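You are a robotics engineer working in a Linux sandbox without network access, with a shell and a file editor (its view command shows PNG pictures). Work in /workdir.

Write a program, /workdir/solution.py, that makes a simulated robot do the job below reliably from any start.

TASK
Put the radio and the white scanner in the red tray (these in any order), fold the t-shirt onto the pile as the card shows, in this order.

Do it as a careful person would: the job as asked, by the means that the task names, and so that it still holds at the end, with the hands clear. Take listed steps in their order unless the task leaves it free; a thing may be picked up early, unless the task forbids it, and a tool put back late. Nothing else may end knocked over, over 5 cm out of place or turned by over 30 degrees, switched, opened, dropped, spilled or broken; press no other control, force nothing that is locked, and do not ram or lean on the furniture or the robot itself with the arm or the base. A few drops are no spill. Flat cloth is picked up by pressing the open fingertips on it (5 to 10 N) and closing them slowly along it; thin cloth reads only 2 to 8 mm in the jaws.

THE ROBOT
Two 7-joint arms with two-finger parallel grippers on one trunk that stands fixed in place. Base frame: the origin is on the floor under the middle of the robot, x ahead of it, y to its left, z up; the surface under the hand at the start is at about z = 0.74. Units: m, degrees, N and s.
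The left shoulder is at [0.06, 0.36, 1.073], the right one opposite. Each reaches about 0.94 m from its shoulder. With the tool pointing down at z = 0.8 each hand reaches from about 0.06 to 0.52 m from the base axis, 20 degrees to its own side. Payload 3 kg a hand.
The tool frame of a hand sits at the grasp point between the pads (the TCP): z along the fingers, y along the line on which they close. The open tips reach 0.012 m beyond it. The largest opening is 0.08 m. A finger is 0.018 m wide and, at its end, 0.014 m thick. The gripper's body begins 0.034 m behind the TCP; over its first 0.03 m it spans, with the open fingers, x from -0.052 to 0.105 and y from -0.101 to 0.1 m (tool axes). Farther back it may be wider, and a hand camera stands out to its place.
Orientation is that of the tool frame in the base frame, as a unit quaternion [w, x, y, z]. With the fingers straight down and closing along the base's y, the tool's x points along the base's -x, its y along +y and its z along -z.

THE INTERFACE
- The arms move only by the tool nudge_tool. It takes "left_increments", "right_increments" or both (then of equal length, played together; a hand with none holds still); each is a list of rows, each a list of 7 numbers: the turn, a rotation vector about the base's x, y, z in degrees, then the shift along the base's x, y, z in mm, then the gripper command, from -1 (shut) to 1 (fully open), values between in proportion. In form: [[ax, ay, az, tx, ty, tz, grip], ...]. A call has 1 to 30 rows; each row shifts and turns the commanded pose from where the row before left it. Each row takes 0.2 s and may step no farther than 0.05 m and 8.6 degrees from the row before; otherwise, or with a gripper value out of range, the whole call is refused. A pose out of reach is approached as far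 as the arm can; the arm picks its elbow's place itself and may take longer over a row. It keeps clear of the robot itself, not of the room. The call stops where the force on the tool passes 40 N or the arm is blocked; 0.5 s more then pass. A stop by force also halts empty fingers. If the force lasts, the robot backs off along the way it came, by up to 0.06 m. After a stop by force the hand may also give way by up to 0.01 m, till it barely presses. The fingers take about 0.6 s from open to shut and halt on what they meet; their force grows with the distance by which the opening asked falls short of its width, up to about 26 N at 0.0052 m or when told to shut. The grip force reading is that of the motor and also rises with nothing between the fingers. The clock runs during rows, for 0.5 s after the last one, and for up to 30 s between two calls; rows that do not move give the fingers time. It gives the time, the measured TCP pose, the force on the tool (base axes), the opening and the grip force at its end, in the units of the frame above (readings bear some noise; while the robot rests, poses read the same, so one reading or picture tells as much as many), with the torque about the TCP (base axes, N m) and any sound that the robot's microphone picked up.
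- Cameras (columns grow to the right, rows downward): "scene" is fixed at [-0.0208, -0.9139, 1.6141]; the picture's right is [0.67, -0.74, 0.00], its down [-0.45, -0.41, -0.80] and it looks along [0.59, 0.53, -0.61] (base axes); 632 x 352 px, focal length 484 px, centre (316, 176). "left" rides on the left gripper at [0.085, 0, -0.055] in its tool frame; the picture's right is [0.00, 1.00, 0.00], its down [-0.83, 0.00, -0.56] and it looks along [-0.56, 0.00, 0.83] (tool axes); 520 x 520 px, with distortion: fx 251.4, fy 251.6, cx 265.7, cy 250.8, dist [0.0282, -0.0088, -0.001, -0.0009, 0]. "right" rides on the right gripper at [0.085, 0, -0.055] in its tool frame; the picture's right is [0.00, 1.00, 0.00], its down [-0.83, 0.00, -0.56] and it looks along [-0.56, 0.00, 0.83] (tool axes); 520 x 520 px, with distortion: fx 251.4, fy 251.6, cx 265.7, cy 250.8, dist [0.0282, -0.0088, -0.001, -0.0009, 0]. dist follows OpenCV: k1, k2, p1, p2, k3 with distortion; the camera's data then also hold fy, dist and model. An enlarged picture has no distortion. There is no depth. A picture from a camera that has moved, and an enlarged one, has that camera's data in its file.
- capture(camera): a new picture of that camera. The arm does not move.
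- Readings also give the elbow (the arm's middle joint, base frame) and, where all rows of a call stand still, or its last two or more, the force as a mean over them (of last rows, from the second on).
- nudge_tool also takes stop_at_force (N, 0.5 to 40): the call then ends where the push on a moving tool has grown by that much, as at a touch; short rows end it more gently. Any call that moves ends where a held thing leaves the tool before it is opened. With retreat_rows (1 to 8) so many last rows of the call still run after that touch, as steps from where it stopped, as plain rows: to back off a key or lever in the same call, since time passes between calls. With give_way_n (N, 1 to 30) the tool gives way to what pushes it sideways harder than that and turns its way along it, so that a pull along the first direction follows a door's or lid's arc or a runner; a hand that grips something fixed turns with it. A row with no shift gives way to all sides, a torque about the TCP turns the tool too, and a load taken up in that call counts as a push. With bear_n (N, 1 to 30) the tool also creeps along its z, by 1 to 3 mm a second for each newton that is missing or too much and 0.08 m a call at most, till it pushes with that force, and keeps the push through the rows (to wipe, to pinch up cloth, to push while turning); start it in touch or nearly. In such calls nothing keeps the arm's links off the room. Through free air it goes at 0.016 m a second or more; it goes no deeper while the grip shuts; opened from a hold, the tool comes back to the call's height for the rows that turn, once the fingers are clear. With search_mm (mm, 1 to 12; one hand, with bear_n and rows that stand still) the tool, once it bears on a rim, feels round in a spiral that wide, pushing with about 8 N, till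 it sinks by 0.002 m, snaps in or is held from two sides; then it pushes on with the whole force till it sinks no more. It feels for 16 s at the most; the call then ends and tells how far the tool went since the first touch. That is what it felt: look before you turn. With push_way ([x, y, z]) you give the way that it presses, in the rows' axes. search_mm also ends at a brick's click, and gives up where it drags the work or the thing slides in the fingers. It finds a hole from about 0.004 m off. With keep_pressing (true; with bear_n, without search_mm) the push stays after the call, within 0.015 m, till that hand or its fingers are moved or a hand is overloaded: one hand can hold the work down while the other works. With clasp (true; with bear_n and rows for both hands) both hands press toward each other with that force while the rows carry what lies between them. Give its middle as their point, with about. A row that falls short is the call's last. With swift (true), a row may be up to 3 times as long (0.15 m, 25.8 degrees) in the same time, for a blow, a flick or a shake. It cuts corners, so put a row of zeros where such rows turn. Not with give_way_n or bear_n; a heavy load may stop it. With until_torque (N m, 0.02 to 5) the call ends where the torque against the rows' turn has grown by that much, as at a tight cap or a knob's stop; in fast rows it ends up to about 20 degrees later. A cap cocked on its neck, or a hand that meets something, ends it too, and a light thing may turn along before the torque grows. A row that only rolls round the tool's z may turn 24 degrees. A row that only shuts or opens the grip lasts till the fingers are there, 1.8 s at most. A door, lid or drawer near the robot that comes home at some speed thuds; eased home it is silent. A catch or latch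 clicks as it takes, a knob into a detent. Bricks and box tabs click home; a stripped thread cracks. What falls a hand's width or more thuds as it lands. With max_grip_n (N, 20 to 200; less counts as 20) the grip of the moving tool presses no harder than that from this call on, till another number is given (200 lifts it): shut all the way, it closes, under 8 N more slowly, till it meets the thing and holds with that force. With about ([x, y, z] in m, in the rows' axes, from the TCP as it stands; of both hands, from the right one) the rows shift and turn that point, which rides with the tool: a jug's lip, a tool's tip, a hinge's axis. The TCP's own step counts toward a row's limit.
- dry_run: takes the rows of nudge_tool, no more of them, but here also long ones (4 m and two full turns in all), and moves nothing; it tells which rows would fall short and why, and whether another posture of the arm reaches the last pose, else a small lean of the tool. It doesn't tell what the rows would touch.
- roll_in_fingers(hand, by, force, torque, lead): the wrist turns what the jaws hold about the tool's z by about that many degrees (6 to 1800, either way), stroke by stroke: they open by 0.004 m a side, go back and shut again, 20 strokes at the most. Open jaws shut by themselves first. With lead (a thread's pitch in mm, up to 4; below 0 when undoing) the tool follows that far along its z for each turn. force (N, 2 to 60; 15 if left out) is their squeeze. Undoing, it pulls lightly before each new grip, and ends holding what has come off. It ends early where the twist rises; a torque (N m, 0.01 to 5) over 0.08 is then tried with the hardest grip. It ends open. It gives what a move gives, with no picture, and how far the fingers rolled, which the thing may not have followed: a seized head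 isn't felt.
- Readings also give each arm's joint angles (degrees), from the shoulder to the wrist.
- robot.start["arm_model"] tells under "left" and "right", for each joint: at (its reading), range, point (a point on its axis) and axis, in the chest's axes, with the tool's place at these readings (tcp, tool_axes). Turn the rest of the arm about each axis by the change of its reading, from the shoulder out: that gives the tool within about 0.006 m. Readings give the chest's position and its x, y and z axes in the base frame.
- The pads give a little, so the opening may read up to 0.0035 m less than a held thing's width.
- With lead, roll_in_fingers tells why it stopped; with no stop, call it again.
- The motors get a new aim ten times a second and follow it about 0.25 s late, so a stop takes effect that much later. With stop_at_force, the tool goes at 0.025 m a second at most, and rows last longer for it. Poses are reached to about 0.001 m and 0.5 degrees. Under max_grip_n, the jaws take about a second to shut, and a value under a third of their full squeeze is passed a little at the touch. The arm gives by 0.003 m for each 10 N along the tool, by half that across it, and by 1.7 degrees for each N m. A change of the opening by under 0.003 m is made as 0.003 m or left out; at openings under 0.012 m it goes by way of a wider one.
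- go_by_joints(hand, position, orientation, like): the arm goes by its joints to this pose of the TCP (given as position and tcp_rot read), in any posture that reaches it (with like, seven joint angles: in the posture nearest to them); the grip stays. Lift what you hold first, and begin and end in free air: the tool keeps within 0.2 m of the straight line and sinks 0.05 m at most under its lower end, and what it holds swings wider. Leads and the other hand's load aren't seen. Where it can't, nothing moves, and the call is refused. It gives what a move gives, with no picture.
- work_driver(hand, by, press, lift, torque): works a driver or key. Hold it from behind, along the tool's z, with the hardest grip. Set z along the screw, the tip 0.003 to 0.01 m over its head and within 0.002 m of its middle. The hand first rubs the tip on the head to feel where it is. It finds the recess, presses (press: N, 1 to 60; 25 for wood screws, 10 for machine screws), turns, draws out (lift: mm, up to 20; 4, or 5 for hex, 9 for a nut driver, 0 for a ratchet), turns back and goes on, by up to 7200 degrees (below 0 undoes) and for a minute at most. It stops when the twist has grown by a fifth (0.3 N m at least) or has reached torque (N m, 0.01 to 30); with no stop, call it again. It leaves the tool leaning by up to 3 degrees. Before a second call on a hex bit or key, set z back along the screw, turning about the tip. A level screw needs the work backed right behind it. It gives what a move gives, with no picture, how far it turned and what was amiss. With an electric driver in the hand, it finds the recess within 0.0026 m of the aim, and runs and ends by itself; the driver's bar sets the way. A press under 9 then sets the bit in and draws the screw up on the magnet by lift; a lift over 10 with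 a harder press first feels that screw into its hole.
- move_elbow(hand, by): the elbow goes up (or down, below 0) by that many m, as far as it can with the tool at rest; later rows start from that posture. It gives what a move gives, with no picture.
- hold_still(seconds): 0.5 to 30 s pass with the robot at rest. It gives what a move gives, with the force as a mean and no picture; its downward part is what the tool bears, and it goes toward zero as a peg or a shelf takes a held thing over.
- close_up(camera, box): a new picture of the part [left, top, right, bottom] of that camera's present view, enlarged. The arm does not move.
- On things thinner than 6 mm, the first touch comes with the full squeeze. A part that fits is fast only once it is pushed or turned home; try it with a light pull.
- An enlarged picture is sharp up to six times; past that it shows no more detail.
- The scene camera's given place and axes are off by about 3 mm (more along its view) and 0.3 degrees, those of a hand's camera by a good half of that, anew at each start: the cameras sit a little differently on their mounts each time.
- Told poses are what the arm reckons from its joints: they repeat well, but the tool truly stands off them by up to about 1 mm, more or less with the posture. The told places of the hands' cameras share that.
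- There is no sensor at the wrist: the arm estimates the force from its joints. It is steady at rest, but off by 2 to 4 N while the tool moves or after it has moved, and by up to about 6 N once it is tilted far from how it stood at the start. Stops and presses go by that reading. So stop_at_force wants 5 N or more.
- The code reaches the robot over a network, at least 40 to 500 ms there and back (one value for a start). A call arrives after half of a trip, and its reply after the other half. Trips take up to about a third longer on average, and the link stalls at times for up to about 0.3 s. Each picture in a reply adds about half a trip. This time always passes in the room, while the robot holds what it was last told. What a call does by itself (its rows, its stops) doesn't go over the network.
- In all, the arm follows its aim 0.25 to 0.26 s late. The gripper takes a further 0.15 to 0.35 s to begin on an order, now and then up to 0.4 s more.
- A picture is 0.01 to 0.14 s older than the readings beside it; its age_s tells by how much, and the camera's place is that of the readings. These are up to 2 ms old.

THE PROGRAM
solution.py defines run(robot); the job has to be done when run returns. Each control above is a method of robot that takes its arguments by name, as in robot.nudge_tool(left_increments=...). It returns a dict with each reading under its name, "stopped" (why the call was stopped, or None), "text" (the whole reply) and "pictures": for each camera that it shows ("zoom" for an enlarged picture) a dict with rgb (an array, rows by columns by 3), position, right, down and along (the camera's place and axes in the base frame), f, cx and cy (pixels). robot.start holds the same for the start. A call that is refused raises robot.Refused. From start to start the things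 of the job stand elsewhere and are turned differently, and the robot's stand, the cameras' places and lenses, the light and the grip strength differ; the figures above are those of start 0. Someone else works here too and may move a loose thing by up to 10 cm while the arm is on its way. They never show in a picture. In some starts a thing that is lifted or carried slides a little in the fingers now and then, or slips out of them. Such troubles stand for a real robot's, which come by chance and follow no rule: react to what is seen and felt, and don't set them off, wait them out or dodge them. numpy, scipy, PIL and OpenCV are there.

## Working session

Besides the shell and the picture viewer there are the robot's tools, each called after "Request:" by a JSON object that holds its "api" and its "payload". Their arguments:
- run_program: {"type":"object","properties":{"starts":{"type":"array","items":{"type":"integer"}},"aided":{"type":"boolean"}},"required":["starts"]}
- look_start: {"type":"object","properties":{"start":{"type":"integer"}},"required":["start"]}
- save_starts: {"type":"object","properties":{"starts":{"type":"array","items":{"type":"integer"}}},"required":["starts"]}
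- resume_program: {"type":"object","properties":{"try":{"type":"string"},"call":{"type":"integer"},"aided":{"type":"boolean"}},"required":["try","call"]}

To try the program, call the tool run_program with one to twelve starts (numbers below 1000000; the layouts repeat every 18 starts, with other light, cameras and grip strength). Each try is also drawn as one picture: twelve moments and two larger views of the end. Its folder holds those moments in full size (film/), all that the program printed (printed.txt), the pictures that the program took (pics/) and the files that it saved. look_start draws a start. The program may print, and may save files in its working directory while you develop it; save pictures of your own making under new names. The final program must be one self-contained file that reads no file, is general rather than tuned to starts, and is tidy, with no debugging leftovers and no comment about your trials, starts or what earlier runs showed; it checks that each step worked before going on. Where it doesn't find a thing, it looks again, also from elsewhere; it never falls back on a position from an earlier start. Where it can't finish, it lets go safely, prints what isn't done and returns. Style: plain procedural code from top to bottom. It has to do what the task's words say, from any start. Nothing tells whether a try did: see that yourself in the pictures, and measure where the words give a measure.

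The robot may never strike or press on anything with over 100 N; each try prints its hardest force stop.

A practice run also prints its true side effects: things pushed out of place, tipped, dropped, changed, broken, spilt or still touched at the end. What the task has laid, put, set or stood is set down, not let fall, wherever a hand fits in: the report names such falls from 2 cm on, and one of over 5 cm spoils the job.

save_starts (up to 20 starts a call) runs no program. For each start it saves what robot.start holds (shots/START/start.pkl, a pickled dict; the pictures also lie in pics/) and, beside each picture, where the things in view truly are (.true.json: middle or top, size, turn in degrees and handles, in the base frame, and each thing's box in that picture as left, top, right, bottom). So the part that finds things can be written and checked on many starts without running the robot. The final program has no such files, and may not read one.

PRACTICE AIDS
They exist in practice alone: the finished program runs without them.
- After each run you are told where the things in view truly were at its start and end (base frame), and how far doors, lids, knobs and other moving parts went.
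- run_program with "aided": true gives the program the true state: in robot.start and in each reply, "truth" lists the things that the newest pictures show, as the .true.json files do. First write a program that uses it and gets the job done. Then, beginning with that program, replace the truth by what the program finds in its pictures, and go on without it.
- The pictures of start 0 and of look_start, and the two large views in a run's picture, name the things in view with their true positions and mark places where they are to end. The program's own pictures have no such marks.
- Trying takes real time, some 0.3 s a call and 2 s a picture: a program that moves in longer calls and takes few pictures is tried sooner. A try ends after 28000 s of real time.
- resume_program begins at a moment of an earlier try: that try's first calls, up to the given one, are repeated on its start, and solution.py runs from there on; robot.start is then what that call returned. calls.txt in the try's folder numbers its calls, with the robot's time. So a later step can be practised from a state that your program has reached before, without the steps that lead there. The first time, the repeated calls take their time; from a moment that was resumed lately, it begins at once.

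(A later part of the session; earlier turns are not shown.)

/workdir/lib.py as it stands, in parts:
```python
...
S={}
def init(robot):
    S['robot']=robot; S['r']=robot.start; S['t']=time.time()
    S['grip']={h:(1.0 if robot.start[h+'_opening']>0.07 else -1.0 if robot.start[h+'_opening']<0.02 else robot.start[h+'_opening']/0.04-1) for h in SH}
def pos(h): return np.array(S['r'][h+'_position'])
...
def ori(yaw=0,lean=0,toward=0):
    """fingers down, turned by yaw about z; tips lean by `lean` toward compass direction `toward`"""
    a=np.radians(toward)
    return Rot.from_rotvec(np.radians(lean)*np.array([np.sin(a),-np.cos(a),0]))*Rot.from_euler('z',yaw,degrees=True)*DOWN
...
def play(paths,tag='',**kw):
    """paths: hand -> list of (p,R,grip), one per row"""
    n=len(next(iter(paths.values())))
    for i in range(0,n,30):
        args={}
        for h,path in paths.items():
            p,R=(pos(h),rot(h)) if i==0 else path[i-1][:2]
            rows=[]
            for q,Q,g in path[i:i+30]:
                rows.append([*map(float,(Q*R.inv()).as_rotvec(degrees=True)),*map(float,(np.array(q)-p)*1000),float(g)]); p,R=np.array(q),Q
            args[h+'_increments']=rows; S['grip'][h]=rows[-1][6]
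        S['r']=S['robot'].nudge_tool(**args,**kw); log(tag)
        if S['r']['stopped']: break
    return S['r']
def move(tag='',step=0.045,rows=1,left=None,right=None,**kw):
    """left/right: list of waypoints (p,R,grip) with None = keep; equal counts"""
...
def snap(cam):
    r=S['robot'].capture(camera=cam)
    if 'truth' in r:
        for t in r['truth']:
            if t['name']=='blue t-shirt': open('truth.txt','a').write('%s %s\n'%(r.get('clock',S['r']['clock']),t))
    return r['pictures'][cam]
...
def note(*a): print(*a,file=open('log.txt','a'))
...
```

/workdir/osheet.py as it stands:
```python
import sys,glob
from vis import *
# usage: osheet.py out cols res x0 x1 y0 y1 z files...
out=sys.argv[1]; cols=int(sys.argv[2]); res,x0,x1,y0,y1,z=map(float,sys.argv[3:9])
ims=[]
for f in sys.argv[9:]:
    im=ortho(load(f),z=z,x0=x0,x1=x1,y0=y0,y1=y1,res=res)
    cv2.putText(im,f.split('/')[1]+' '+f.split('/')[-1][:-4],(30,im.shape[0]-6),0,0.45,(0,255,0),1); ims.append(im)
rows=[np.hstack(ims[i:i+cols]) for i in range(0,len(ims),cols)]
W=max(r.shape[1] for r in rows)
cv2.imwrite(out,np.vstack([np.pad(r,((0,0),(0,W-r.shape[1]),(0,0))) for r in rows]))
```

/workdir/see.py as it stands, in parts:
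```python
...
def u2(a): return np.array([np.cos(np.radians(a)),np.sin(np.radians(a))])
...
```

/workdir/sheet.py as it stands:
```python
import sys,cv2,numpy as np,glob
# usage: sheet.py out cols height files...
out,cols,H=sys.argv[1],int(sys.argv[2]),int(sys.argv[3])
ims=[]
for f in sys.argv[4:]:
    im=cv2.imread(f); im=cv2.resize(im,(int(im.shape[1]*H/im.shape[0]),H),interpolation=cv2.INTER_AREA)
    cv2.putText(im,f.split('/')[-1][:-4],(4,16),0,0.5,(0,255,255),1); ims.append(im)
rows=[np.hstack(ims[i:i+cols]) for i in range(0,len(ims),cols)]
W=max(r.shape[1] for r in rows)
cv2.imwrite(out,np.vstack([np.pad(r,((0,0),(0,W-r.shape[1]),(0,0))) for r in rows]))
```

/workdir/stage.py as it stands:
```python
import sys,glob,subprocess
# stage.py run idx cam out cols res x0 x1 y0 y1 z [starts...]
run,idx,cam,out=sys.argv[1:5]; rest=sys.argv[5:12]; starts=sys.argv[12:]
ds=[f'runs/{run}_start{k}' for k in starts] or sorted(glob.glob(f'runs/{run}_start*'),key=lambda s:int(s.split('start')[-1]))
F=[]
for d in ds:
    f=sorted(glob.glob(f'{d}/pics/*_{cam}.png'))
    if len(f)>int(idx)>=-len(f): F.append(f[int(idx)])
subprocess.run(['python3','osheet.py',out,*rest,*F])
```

View /workdir/tmp/a.png

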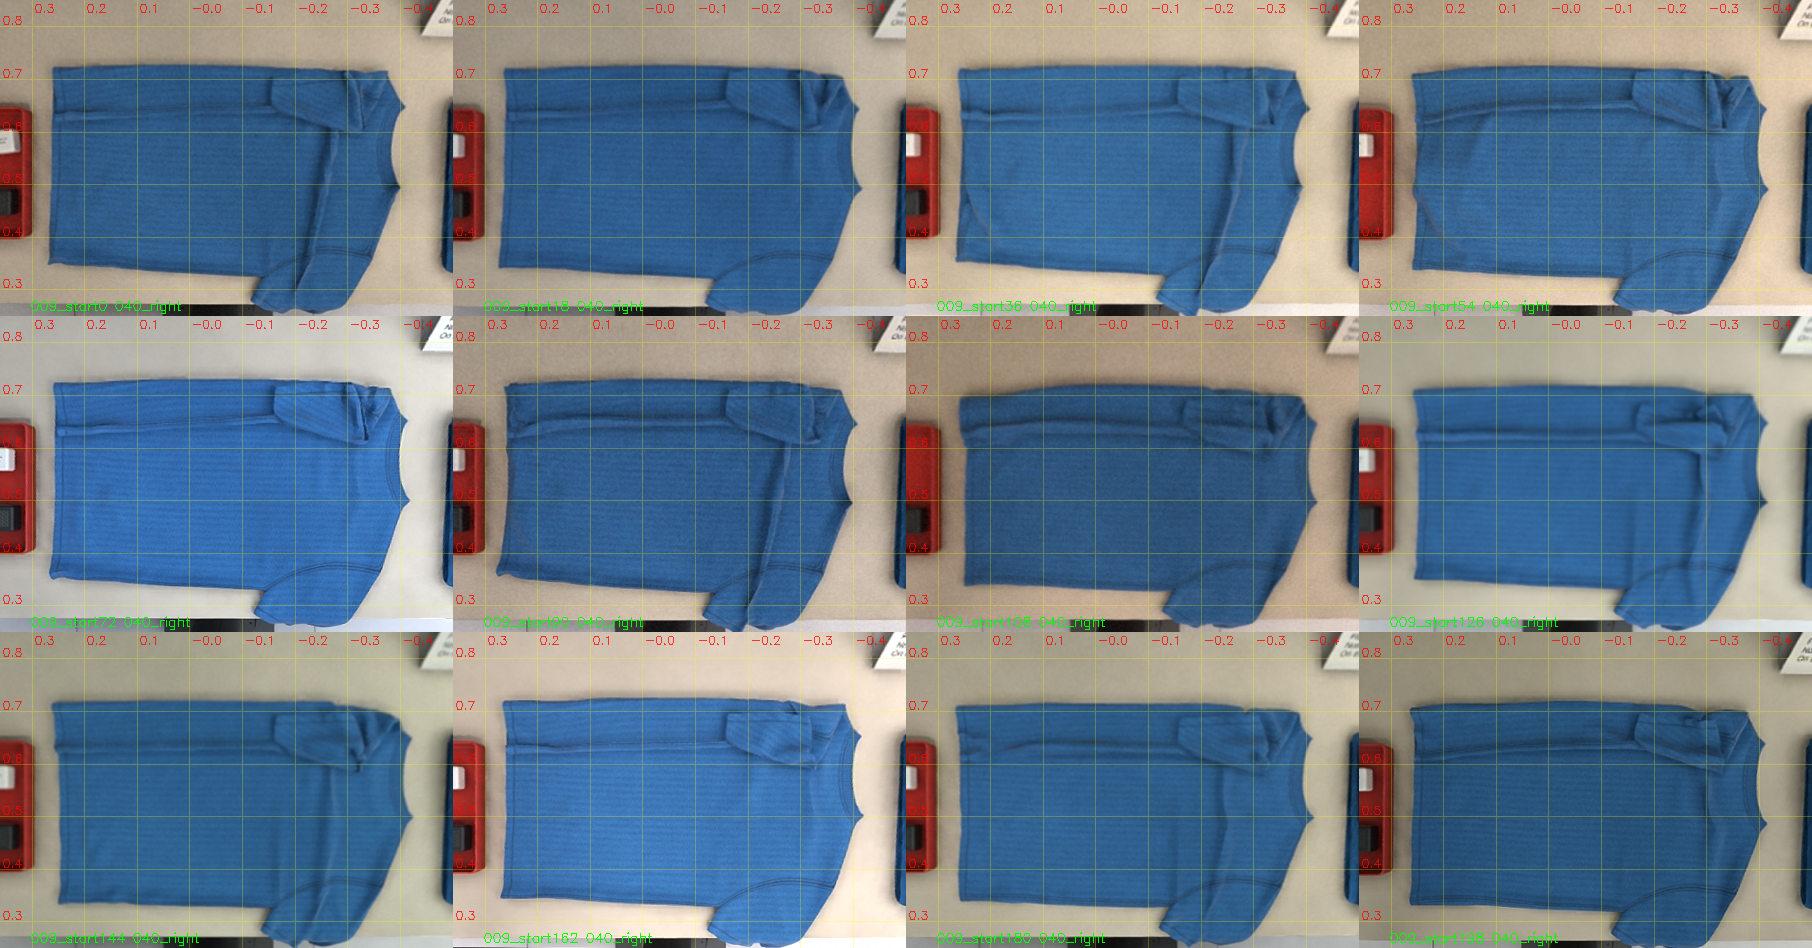

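View /workdir/tmp/b.png

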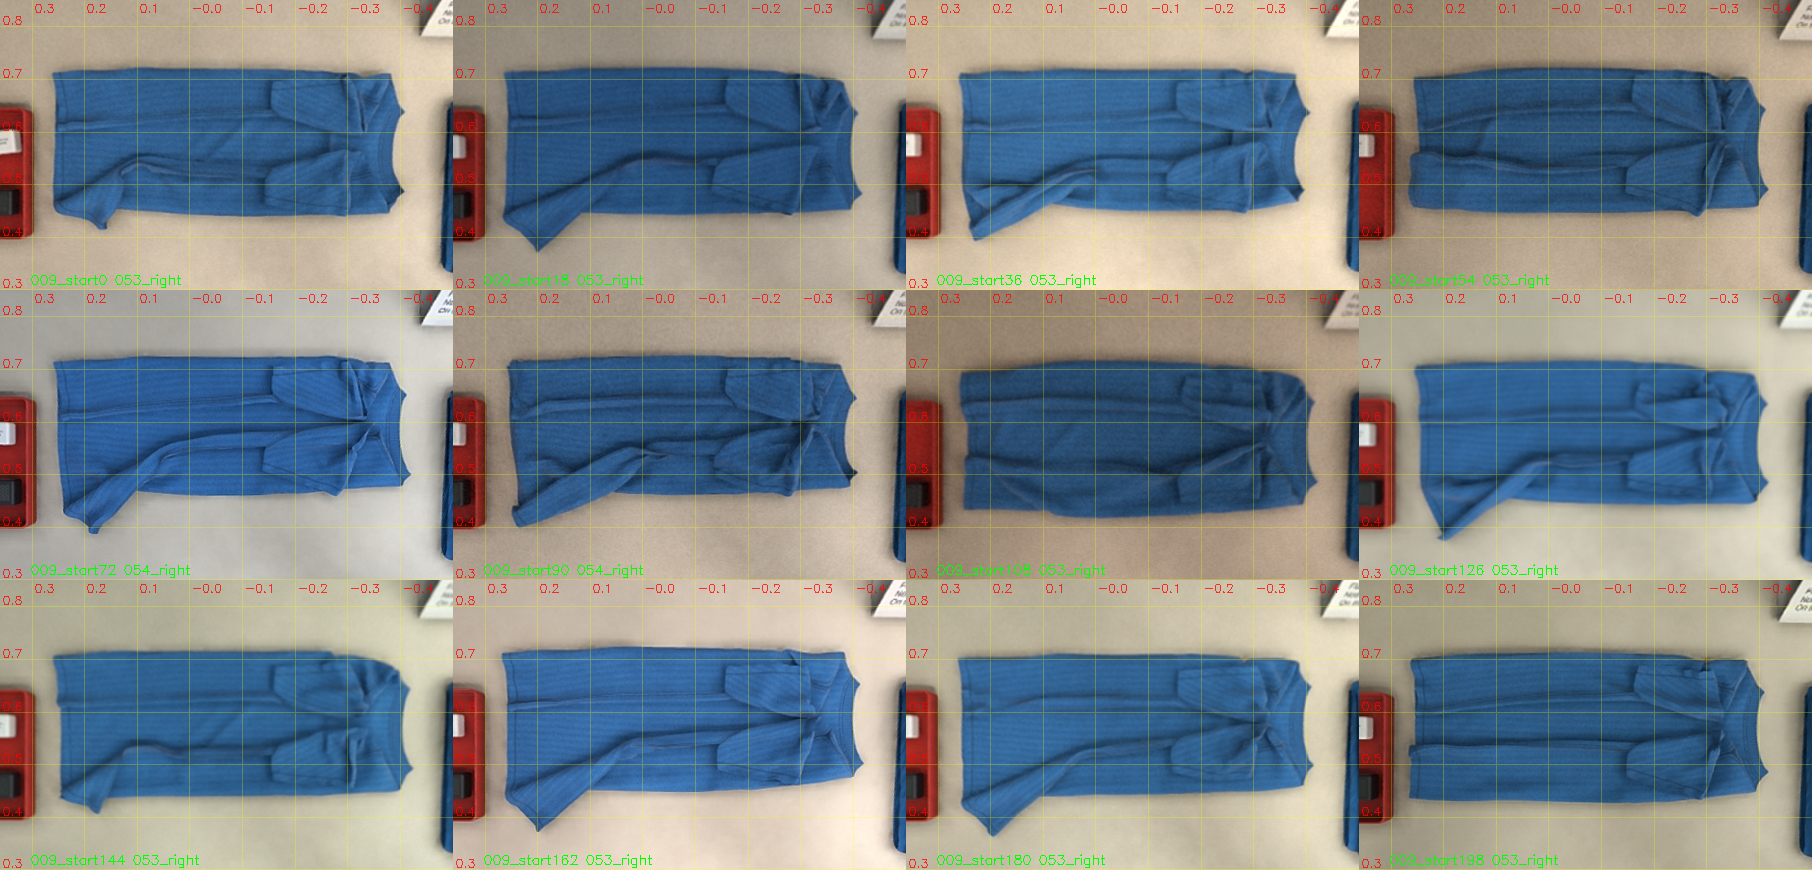

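```bash
cd /workdir; for k in 18 198; do sed -n '/^far/,$p' runs/009_start$k/log.txt | sed 's/np.float64//g; s/\([0-9]\.[0-9]\{4\}\)[0-9]*/\1/g' | cut -c1-190; done; for k in 0 36 54 72 90 108 126 144 162 180; do grep nearfold runs/009_start$k/log.txt| cut -c1-190; done; python3 sheet.py tmp/a.png 3 352 runs/009_start198/pics/0{48,66,70,73,85,87,89,91,96}_scene.png
```

```text
far ((0.0), (0.7230)) side ((176.3322), (-0.3287)) hem ((159.1209), (-0.2928)) [0.3466 0.0029] [ 0.318 -0.313]
over         t=73.0 real=420 l [0.396 0.003 0.9  ] F[0.8, -0.2, -1.0] o0.0502 r [ 0.369 -0.313  0.899] F[-1.6, -0.1, 0.0] o0.0492 
pinch near   t=76.2 real=425 l [0.346 0.004 0.761] F[0.0, 0.2, 0.6] o0.0502 r [ 0.318 -0.313  0.761] F[-1.2, -0.3, 0.3] o0.0492 
pinch press  t=77.3 real=433 l [0.347 0.002 0.755] F[-1.2, 0.4, 2.9] o0.0498 r [ 0.318 -0.313  0.754] F[-0.9, 0.5, 4.6] o0.0495 
pinch shut   t=83.0 real=484 l [0.347 0.002 0.755] F[0.6, -0.3, 4.1] o0.0026 r [ 0.318 -0.314  0.755] F[-0.5, 0.8, 4.5] o0.0030 
nearfold     t=87.1 real=523 l [0.539 0.004 0.766] F[0.2, 2.1, 1.2] o0.0026 r [ 0.568 -0.312  0.771] F[-2.0, 0.6, 0.1] o0.0030 
open         t=88.7 real=536 l [0.538 0.003 0.766] F[0.0, 1.9, 1.1] o0.0304 r [ 0.568 -0.313  0.771] F[-2.0, 0.5, -0.1] o0.0300 
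up           t=90.1 real=544 l [0.559 0.003 0.851] F[1.3, 1.1, 0.3] o0.0304 r [ 0.588 -0.313  0.856] F[-3.3, -0.3, -1.1] o0.0300 
survey       t=94.4 real=546 l [0.449 0.451 1.15 ] F[1.7, -0.5, 0.2] o0.0799 r [ 0.619 -0.099  1.279] F[-2.4, -0.2, -0.9] o0.0799 
strip ((-0.5729), (0.7205)) ((180.3113), (-0.4449)) ((88.3152), (0.2746)) -0.4108 [0.6879  0.2394] [0.4786 0.2456]
over         t=100.5 real=551 l [0.689 0.24  0.88 ] F[0.6, -0.4, 0.1] o0.0449 r [ 0.479 -0.005  0.921] F[-1.6, -0.3, -0.4] o0.0449 
pinch near   t=101.8 real=554 l [0.688 0.238 0.762] F[0.9, 0.0, -0.1] o0.0449 r [ 0.479 -0.005  0.921] F[-1.3, 0.2, -0.7] o0.0449 
pinch press  t=102.9 real=560 l [0.688 0.239 0.757] F[-0.6, -1.3, 4.1] o0.0452 r [ 0.479 -0.005  0.921] F[-1.0, 0.4, -0.9] o0.0449 
pinch shut   t=104.5 real=573 l [0.688 0.239 0.758] F[1.2, -2.6, 3.5] o0.0033 r [ 0.479 -0.005  0.921] F[-0.9, 0.5, -0.9] o0.0449 
lean         t=107.4 real=598 l [0.687 0.239 0.783] F[-0.4, -2.9, 0.5] o0.0033 r [0.478 0.226 0.83 ] F[-1.3, 0.1, 0.0] o0.0449 
pinch near   t=108.6 real=609 l [0.687 0.239 0.783] F[-0.6, -2.5, 0.1] o0.0033 r [0.478 0.246 0.765] F[-1.5, -0.4, 0.2] o0.0449 
pinch press  t=109.7 real=618 l [0.687 0.239 0.783] F[-0.5, -2.7, 0.3] o0.0033 r [0.479 0.246 0.76 ] F[-1.7, -1.1, 4.0] o0.0452 
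pinch shut   t=111.2 real=632 l [0.687 0.239 0.783] F[-0.6, -2.6, 0.1] o0.0033 r [0.479 0.246 0.758] F[-2.4, -0.6, 2.9] o0.0017 
drag         t=115.4 real=672 l [0.688 0.39  1.03 ] F[0.4, -2.8, -2.0] o0.0033 r [0.478 0.384 1.022] F[-2.6, -0.4, 0.0] o0.0017 
back         t=118.9 real=708 l [0.687 0.068 0.969] F[0.0, -1.8, -0.5] o0.0033 r [0.477 0.074 0.97 ] F[-1.5, 0.1, 1.4] o0.0017 
neck [ 0.567 -0.169] -0.4017
land         t=127.6 real=801 l [ 0.687 -0.157  0.788] F[0.4, -0.6, 0.4] o0.0033 r [ 0.479 -0.157  0.78 ] F[-1.4, 0.7, -0.1] o0.0017 
open         t=133.5 real=857 l [ 0.687 -0.157  0.788] F[0.7, -1.1, 0.4] o0.0304 r [ 0.479 -0.157  0.78 ] F[-1.5, 0.5, -0.2] o0.0297 
up           t=134.5 real=866 l [ 0.687 -0.16   0.789] F[1.2, -1.5, 0.1] o0.0304 r [ 0.479 -0.176  0.784] F[-1.9, 1.9, -0.4] o0.0297 
clear        t=137.6 real=888 l [0.601 0.199 0.999] F[1.5, -1.4, -0.7] o0.0304 r [ 0.5   -0.201  1.001] F[-2.0, -0.7, 0.8] o0.0297 
survey       t=141.3 real=891 l [0.45  0.45  1.152] F[1.7, -1.4, -0.2] o0.0799 r [ 0.642 -0.011  1.19 ] F[-3.0, -0.5, 0.2] o0.0799 
packet ((-6.3401), (0.7201)) ((183.2989), (-0.4373)) ((87.0628), (0.1823)) ((-94.7696), (0.1250))
over         t=144.3 real=894 l [0.449 0.451 1.151] F[0.2, -0.4, 0.5] o0.0799 r [0.584 0.135 0.881] F[-1.5, -0.3, 1.0] o0.0498 
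pinch near   t=145.6 real=899 l [0.45  0.451 1.151] F[1.4, -0.1, 0.4] o0.0799 r [0.585 0.136 0.763] F[-0.9, -1.3, 1.2] o0.0498 
pinch press  t=146.7 real=911 l [0.45  0.451 1.151] F[1.3, 0.0, 0.3] o0.0799 r [0.585 0.136 0.758] F[-1.2, -0.9, 4.2] o0.0498 
pinch shut   t=148.8 real=936 l [0.45  0.451 1.151] F[1.4, -0.1, 0.4] o0.0799 r [0.585 0.136 0.757] F[-1.1, -0.5, 2.9] o0.0043 
raise        t=153.5 real=1002 l [0.45  0.451 1.151] F[1.5, 0.4, 0.2] o0.0799 r [ 0.577 -0.114  1.179] F[-1.1, 1.4, -2.0] o0.0043 
swing        t=158.0 real=1041 l [0.45  0.451 1.151] F[0.3, 0.1, 0.9] o0.0799 r [ 0.699 -0.624  1.18 ] F[-2.4, -0.2, -1.4] o0.0040 
place        t=163.8 real=1081 l [0.45  0.451 1.151] F[0.4, -0.1, 0.4] o0.0799 r [ 0.325 -0.621  0.81 ] F[1.3, -0.8, 1.4] o0.0040 
open         t=165.3 real=1091 l [0.45  0.451 1.151] F[0.4, -0.1, 0.4] o0.0799 r [ 0.325 -0.621  0.81 ] F[0.0, -1.1, 0.9] o0.0403 
up           t=167.0 real=1097 l [0.45  0.451 1.151] F[0.6, -0.5, 0.8] o0.0799 r [ 0.294 -0.622  0.9  ] F[-1.2, -0.4, 0.7] o0.0403 
survey       t=170.1 real=1098 l [0.449 0.451 1.151] F[0.5, -0.6, 0.8] o0.0799 r [ 0.605 -0.621  1.2  ] F[-3.1, 1.0, -0.9] o0.0799 
far ((-0.8951), (0.7160)) side ((177.6777), (-0.3245)) hem ((103.9787), (0.1532)) [0.3505 0.2142] [ 0.3061 -0.3105]
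over         t=68.1 real=390 l [0.401 0.214 0.9  ] F[-0.8, -0.8, -0.7] o0.0501 r [ 0.357 -0.311  0.901] F[1.8, 0.8, 1.3] o0.0498 
pinch near   t=70.9 real=394 l [0.352 0.214 0.761] F[-2.0, -1.4, 1.4] o0.0501 r [ 0.306 -0.311  0.76 ] F[0.3, 0.7, 1.3] o0.0498 
pinch press  t=72.3 real=406 l [0.35  0.214 0.754] F[-2.6, 0.0, 3.9] o0.0498 r [ 0.307 -0.31   0.755] F[0.1, -0.6, 0.6] o0.0498 
pinch shut   t=77.9 real=460 l [0.351 0.214 0.755] F[-0.6, -2.1, 3.9] o0.0027 r [ 0.307 -0.31   0.755] F[1.3, 0.2, 1.2] o0.0027 
nearfold     t=81.5 real=501 l [0.528 0.212 0.767] F[-4.0, 0.0, 2.5] o0.0027 r [ 0.556 -0.315  0.771] F[-0.4, 1.2, 0.9] o0.0027 
open         t=82.8 real=516 l [0.528 0.212 0.767] F[-2.3, -1.3, 1.4] o0.0297 r [ 0.556 -0.315  0.771] F[-0.1, 0.9, 1.0] o0.0297 
up           t=84.2 real=525 l [0.548 0.212 0.852] F[-0.3, -1.0, -0.3] o0.0297 r [ 0.576 -0.314  0.856] F[0.4, 0.4, 0.1] o0.0297 
survey       t=88.5 real=528 l [0.451 0.45  1.15 ] F[-1.7, -1.0, 0.0] o0.0801 r [ 0.62  -0.101  1.279] F[0.0, 0.0, -1.1] o0.0801 
strip ((-0.3924), (0.7105)) ((180.0), (-0.4310)) ((89.9999), (0.2550)) -0.4103 [0.6772 0.2400] [0.466      0.2400]
over         t=94.6 real=535 l [0.677 0.239 0.879] F[-1.2, -1.1, -1.0] o0.0450 r [ 0.466 -0.01   0.921] F[0.7, -0.5, 1.8] o0.0450 
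pinch near   t=95.9 real=540 l [0.677 0.241 0.762] F[-2.8, -1.3, -1.1] o0.0450 r [ 0.466 -0.01   0.921] F[1.0, -0.1, 1.0] o0.0450 
pinch press  t=97.1 real=551 l [0.678 0.24  0.757] F[-1.8, -0.5, 4.1] o0.0450 r [ 0.466 -0.01   0.921] F[1.3, 0.2, 1.2] o0.0450 
pinch shut   t=99.0 real=571 l [0.677 0.239 0.757] F[-3.3, -2.3, 3.3] o0.0042 r [ 0.466 -0.01   0.921] F[1.1, 0.3, 1.0] o0.0450 
lean         t=101.0 real=592 l [0.678 0.242 0.784] F[-5.0, -1.3, -0.3] o0.0042 r [0.466 0.22  0.829] F[0.9, -0.7, 0.4] o0.0450 
pinch near   t=102.1 real=603 l [0.678 0.241 0.784] F[-2.8, -0.2, -0.2] o0.0042 r [0.466 0.24  0.766] F[0.9, -0.6, -0.5] o0.0450 
pinch press  t=103.1 real=613 l [0.678 0.241 0.784] F[-2.7, 0.0, 0.0] o0.0042 r [0.466 0.24  0.761] F[1.5, -2.7, 5.5] o0.0450 
pinch shut   t=108.7 real=673 l [0.678 0.241 0.784] F[-2.7, 0.0, 0.0] o0.0042 r [0.466 0.24  0.759] F[1.4, -1.2, 2.8] o0.0030 
drag         t=112.0 real=712 l [0.677 0.39  1.029] F[-2.2, -1.4, -1.1] o0.0042 r [0.466 0.389 1.029] F[0.3, -1.2, -1.0] o0.0030 
back         t=115.1 real=750 l [0.677 0.068 0.97 ] F[-2.3, 0.7, -0.3] o0.0042 r [0.466 0.068 0.969] F[1.2, 1.4, 0.2] o0.0030 
neck [ 0.561 -0.156] -0.3893
land         t=117.8 real=788 l [ 0.677 -0.09   0.858] F[-1.2, 0.0, -1.0] o0.0042 r [ 0.465 -0.105  0.841] F[1.1, 1.8, -0.5] o0.0030 
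open         t=119.1 real=807 l [ 0.677 -0.09   0.859] F[-2.2, -2.0, -0.1] o0.0303 r [ 0.465 -0.104  0.841] F[1.1, 2.0, -0.5] o0.0300 
up           t=120.0 real=813 l [ 0.677 -0.09   0.859] F[-0.9, -0.1, -1.1] o0.0303 r [ 0.466 -0.124  0.846] F[-0.6, 1.9, 0.0] o0.0300 
clear        t=123.0 real=815 l [0.6   0.199 1.   ] F[-0.9, -1.0, -1.0] o0.0303 r [ 0.5   -0.199  0.999] F[0.1, 0.6, -0.8] o0.0300 
survey       t=126.5 real=818 l [0.45 0.45 1.15] F[-1.9, -1.1, 0.3] o0.0801 r [ 0.642 -0.01   1.19 ] F[1.8, 0.6, 0.4] o0.0801 
packet ((0.0), (0.7030)) ((180.0), (-0.4310)) ((87.6140), (0.2002)) ((-90.0), (0.1569))
over         t=129.3 real=822 l [0.45 0.45 1.15] F[-1.8, -0.1, -0.7] o0.0801 r [0.567 0.15  0.88 ] F[1.7, 0.3, -0.6] o0.0711 
pinch near   t=130.5 real=826 l [0.45 0.45 1.15] F[-1.3, -0.8, -0.6] o0.0801 r [0.567 0.15  0.764] F[0.9, -1.8, 1.7] o0.0711 
pinch press  t=131.6 real=840 l [0.45 0.45 1.15] F[-1.2, -0.6, -0.6] o0.0801 r [0.568 0.15  0.757] F[2.1, -2.1, 5.1] o0.0711 
pinch shut   t=134.7 real=878 l [0.45 0.45 1.15] F[-1.2, -1.8, 1.4] o0.0801 r [0.567 0.149 0.757] F[1.2, -5.9, 2.1] o0.0075 
raise        t=139.0 real=948 l [0.45 0.45 1.15] F[-1.1, -1.0, 1.5] o0.0801 r [ 0.567 -0.1    1.179] F[0.2, -0.7, -1.2] o0.0072 
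swing        t=143.3 real=994 l [0.45 0.45 1.15] F[-1.8, -0.7, -0.4] o0.0801 r [ 0.693 -0.623  1.181] F[1.3, 0.0, -1.1] o0.0069 
place        t=148.8 real=1062 l [0.45 0.45 1.15] F[-2.6, -1.2, -1.0] o0.0801 r [ 0.318 -0.621  0.81 ] F[4.7, -2.0, 0.2] o0.0066 
open         t=150.1 real=1076 l [0.45 0.45 1.15] F[-2.7, -1.2, -0.9] o0.0801 r [ 0.318 -0.621  0.81 ] F[2.9, -2.0, -0.6] o0.0396 
up           t=151.7 real=1089 l [0.45 0.45 1.15] F[-0.9, -0.6, -0.2] o0.0801 r [ 0.289 -0.62   0.9  ] F[1.2, -1.6, 0.4] o0.0396 
survey       t=155.5 real=1092 l [0.45 0.45 1.15] F[0.0, -0.4, 0.7] o0.0801 r [ 0.604 -0.621  1.2  ] F[0.8, -0.1, -1.1] o0.0801 
nearfold     t=91.3 real=565 l [0.538 0.09  0.767] F[-4.2, 1.1, 0.4] o0.0031 r [ 0.563 -0.303  0.77 ] F[-1.5, -2.7, 0.5] o0.0021 
nearfold     t=86.7 real=521 l [ 0.533 -0.007  0.767] F[1.4, 1.3, 3.3] o0.0049 r [ 0.569 -0.293  0.771] F[0.3, 0.1, 0.4] o0.0023 
nearfold     t=82.8 real=525 l [0.54  0.167 0.778] F[6.4, -1.0, 25.3] o0.0031 r [ 0.562 -0.315  0.771] F[2.7, 0.3, 1.4] o0.0031 
nearfold     t=83.9 real=521 l [ 0.544 -0.005  0.767] F[-1.5, 0.0, 0.9] o0.0043 r [ 0.573 -0.321  0.771] F[-1.9, -1.0, -1.1] o0.0026 
nearfold     t=80.6 real=466 l [ 0.544 -0.005  0.767] F[-0.4, -0.4, 1.1] o0.0042 r [ 0.57  -0.306  0.77 ] F[-0.5, -0.6, 0.6] o0.0033 
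nearfold     t=86.2 real=524 l [0.515 0.209 0.767] F[0.8, -1.0, -2.1] o0.0023 r [ 0.56  -0.301  0.771] F[1.4, 0.8, 0.7] o0.0025 
nearfold     t=89.6 real=555 l [0.52  0.005 0.766] F[1.2, -0.6, -1.2] o0.0027 r [ 0.559 -0.305  0.77 ] F[1.0, 1.5, 1.5] o0.0030 
nearfold     t=82.6 real=499 l [0.528 0.081 0.766] F[-1.6, -0.4, 3.5] o0.0027 r [ 0.564 -0.312  0.77 ] F[1.2, 3.5, -0.1] o0.0025 
nearfold     t=73.9 real=452 l [ 0.533 -0.004  0.768] F[-0.6, -1.1, 2.0] o0.0027 r [ 0.568 -0.317  0.771] F[-1.1, -0.8, 0.4] o0.0025 
nearfold     t=78.8 real=474 l [0.517 0.014 0.767] F[2.9, 1.1, -0.2] o0.0031 r [ 0.557 -0.303  0.77 ] F[1.9, 1.4, 0.5] o0.0024 [ WARN:0@0.028] global loadsave.cpp:275 findDecoder imread_('runs/009_start198/pics/073_scene.png'): can't open/read file: check file path/integrity
Traceback (most recent call last):
  File "/workdir/sheet.py", line 6, in <module>
    im=cv2.imread(f); im=cv2.resize(im,(int(im.shape[1]*H/im.shape[0]),H),interpolation=cv2.INTER_AREA)
                                            ^^^^^^^^
AttributeError: 'NoneType' object has no attribute 'shape'
```

View /workdir/tmp/a.png

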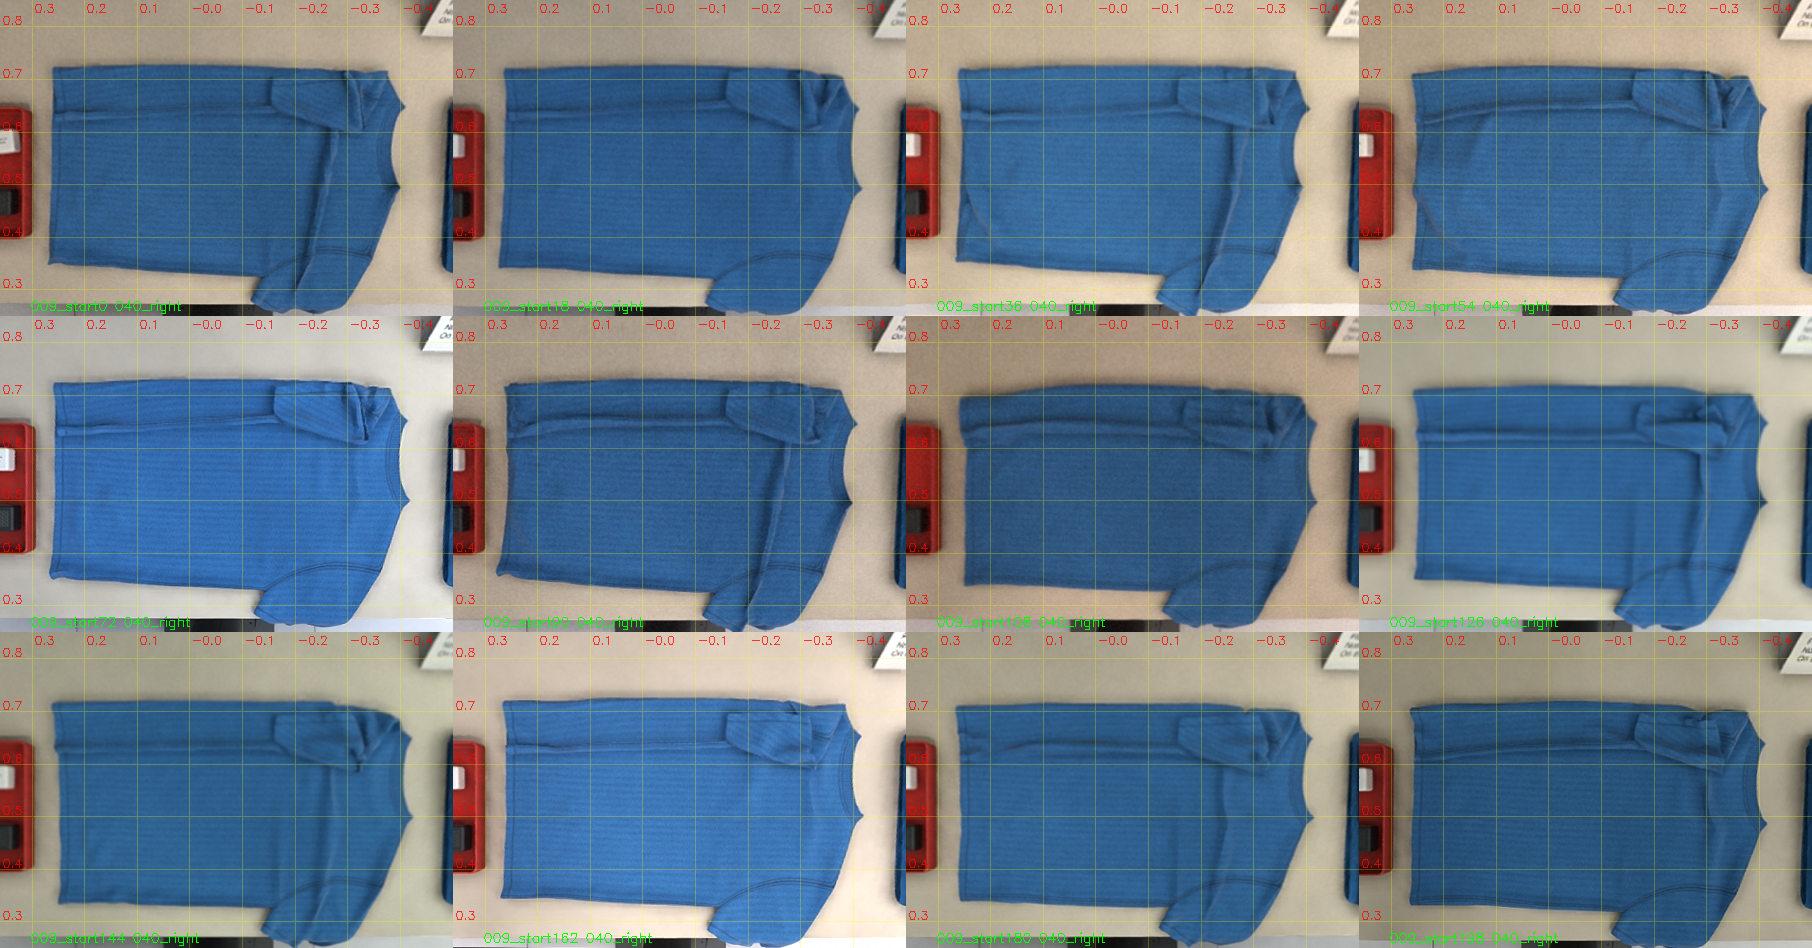

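```bash
cd /workdir; python3 sheet.py tmp/a.png 3 352 $(ls runs/009_start198/pics/*_scene.png | tail -9); python3 sheet.py tmp/b.png 4 440 runs/009_start198/pics/06[789]_{left,right}.png $(ls runs/009_start198/pics/*_right.png | tail -2) 2>/dev/null || (ls runs/009_start198/pics/*png; python3 sheet.py tmp/b.png 4 440 $(ls runs/009_start198/pics/*_left.png | tail -1)  $(ls runs/009_start198/pics/*_right.png | tail -3)); sed -n 40,70p runs/009_start198/calls.txt | cut -c1-150
```

```text
40 88.6 s capture
41 94.6 s nudge_tool
42 95.9 s nudge_tool
43 97.1 s nudge_tool
44 99.0 s nudge_tool
45 101.0 s nudge_tool
46 102.1 s nudge_tool
47 103.1 s nudge_tool
48 108.7 s nudge_tool
49 112.0 s nudge_tool
50 112.1 s capture
51 115.1 s nudge_tool
52 115.2 s capture
53 115.3 s capture
54 115.5 s capture
55 117.8 s nudge_tool
56 117.9 s capture
57 119.1 s nudge_tool
58 120.0 s nudge_tool
59 123.0 s nudge_tool
60 126.5 s nudge_tool
61 126.5 s capture
62 129.3 s nudge_tool
63 130.5 s nudge_tool
64 131.6 s nudge_tool
65 134.7 s nudge_tool
66 134.8 s capture
67 139.0 s nudge_tool
68 139.1 s capture
69 143.3 s nudge_tool
70 143.4 s capture
```

View /workdir/tmp/a.png

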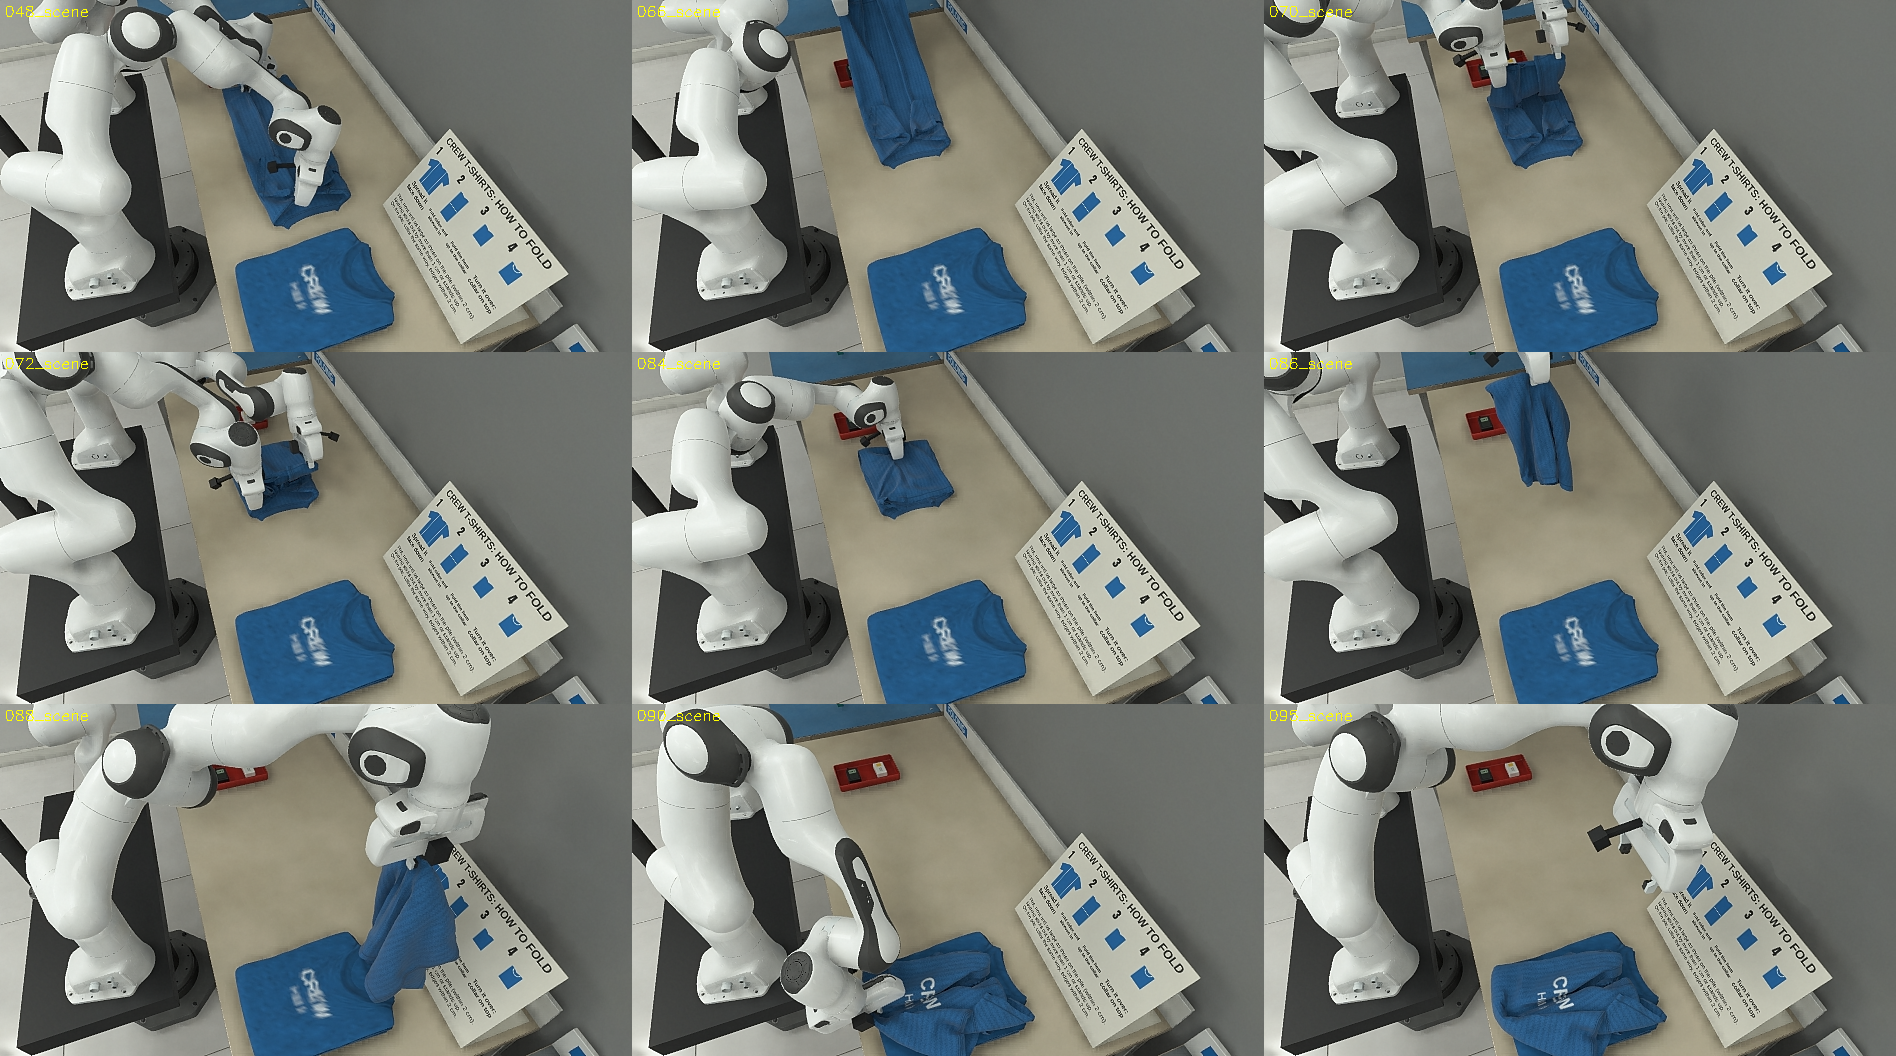

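View /workdir/tmp/b.png

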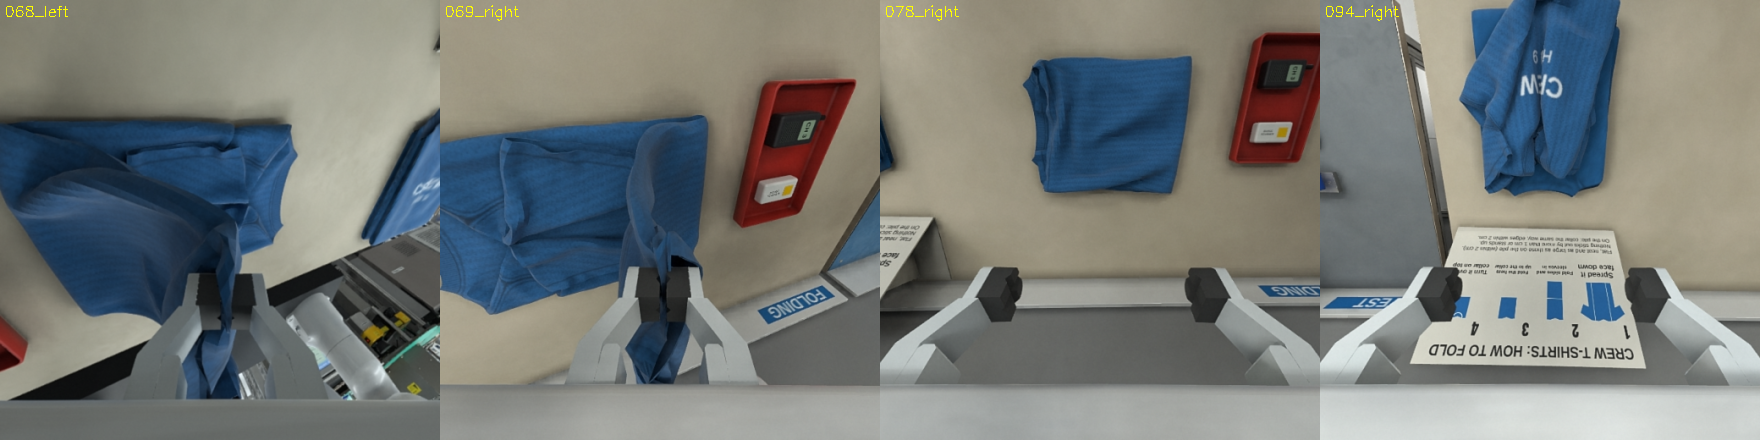

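```bash
cd /workdir
python3 - <<'E'
s=open('lib.py').read()
s=s.replace("""        if S['r']['stopped']: break
""","""        off=max(np.linalg.norm(pos(h)-np.array(path[min(i+29,n-1)][0])) for h,path in paths.items())
        if off>0.008 and not S['r']['stopped']: note('   SHORT %.3f'%off,S['r']['text'][:400].replace('\\n',' | '))
        if S['r']['stopped'] or off>0.008: break
""")
open('lib.py','w').write(s)
E
cat > exp.py <<'E'
import os, itertools
def P(xy,z): return [xy[0],xy[1],z]
def run(robot):
    init(robot)
    k=(int(os.getcwd().split('start')[-1])//18)%12
    dz=0.09
    pL=np.array([0.68,0.23]); pR=np.array([0.465,0.23]); e=np.array([0,1.])
    move('over',left=[([0.55,0.35,1.0],ori(-90),-1),(P(pL,0.88),ori(-180))],right=[([0.5,-0.1,1.0],ori(0),-1),(P(pR-[0,0.25],0.92),)])
    RL=ori(-180,25,-90); RR=ori(0,20,90)
    move('lean',left=[(P(pL,0.785+dz),RL)],right=[(P(pR,0.785+dz),RR)])
    move('drag',left=[(P(pL+e*0.15,1.03),)],right=[(P(pR+e*0.15,1.03),)])
    move('back',left=[(P(pL-e*0.17,0.97),)],right=[(P(pR-e*0.17,0.97),)])
    RL2,RR2=[(RL,RR),(ori(-180,10,-40),ori(0,20,60)),(ori(-180,20,-20),ori(0,25,40)),(ori(-180,0,-40),ori(0,20,90))][k]
    for y in (-0.05,-0.1,-0.15,-0.2):
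        move('land',left=[([pL[0],y,0.87],RL2)],right=[([pR[0],y,0.87],RR2)])
        note(S['r']['left_joint angles'],S['r']['right_joint angles'])
    note(S['r']['text'])
    move('clear',left=[([0.6,0.2,1.0],ori(-90)),([0.45,0.25,1.0],ori(0))],right=[([0.5,-0.2,1.0],ori(0)),([0.65,-0.05,1.0],ori(0))])
    yl,yr=[(0,0),(0,180),(90,90),(0,0)][k]
    if k==1: move('turn',right=([0.65,-0.05,1.0],ori(90)))
    RL=ori(yl); RR=ori(yr,10,35)
    move('corners',left=([0.465,0.15,0.86],RL),right=([0.68,0.15,0.86],RR))
    move('raise',left=([0.465,0.0,1.16],),right=([0.68,0.0,1.16],))
    c=np.array([0.57,0.0]); d=np.array([0.69,-0.36]); Wl=[];Wr=[]
    for t in (0.25,0.5,0.75,1):
        m=c+(d-c)*t; u=u2(-90*t)*0.11
        Wl.append((P(m-u,1.16),ori(yl-90*t,45*t,-40))); Wr.append((P(m+u,1.16),ori(yr-90*t,15,0)))
    move('swing',left=Wl,right=Wr)
    note(S['r']['left_joint angles'],S['r']['right_joint angles']); snap('scene')
    move('place',left=[([0.55,-0.25,1.03],ori(yl-90,25,-40)),([0.33,-0.25,0.88],ori(yl-90,15,0))],right=[([0.55,-0.47,1.03],),([0.33,-0.47,0.88],)])
    note(S['r']['left_joint angles'],S['r']['right_joint angles']); snap('scene')
E
cat lib.py see.py exp.py > solution.py
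```

```text
(no output)
```

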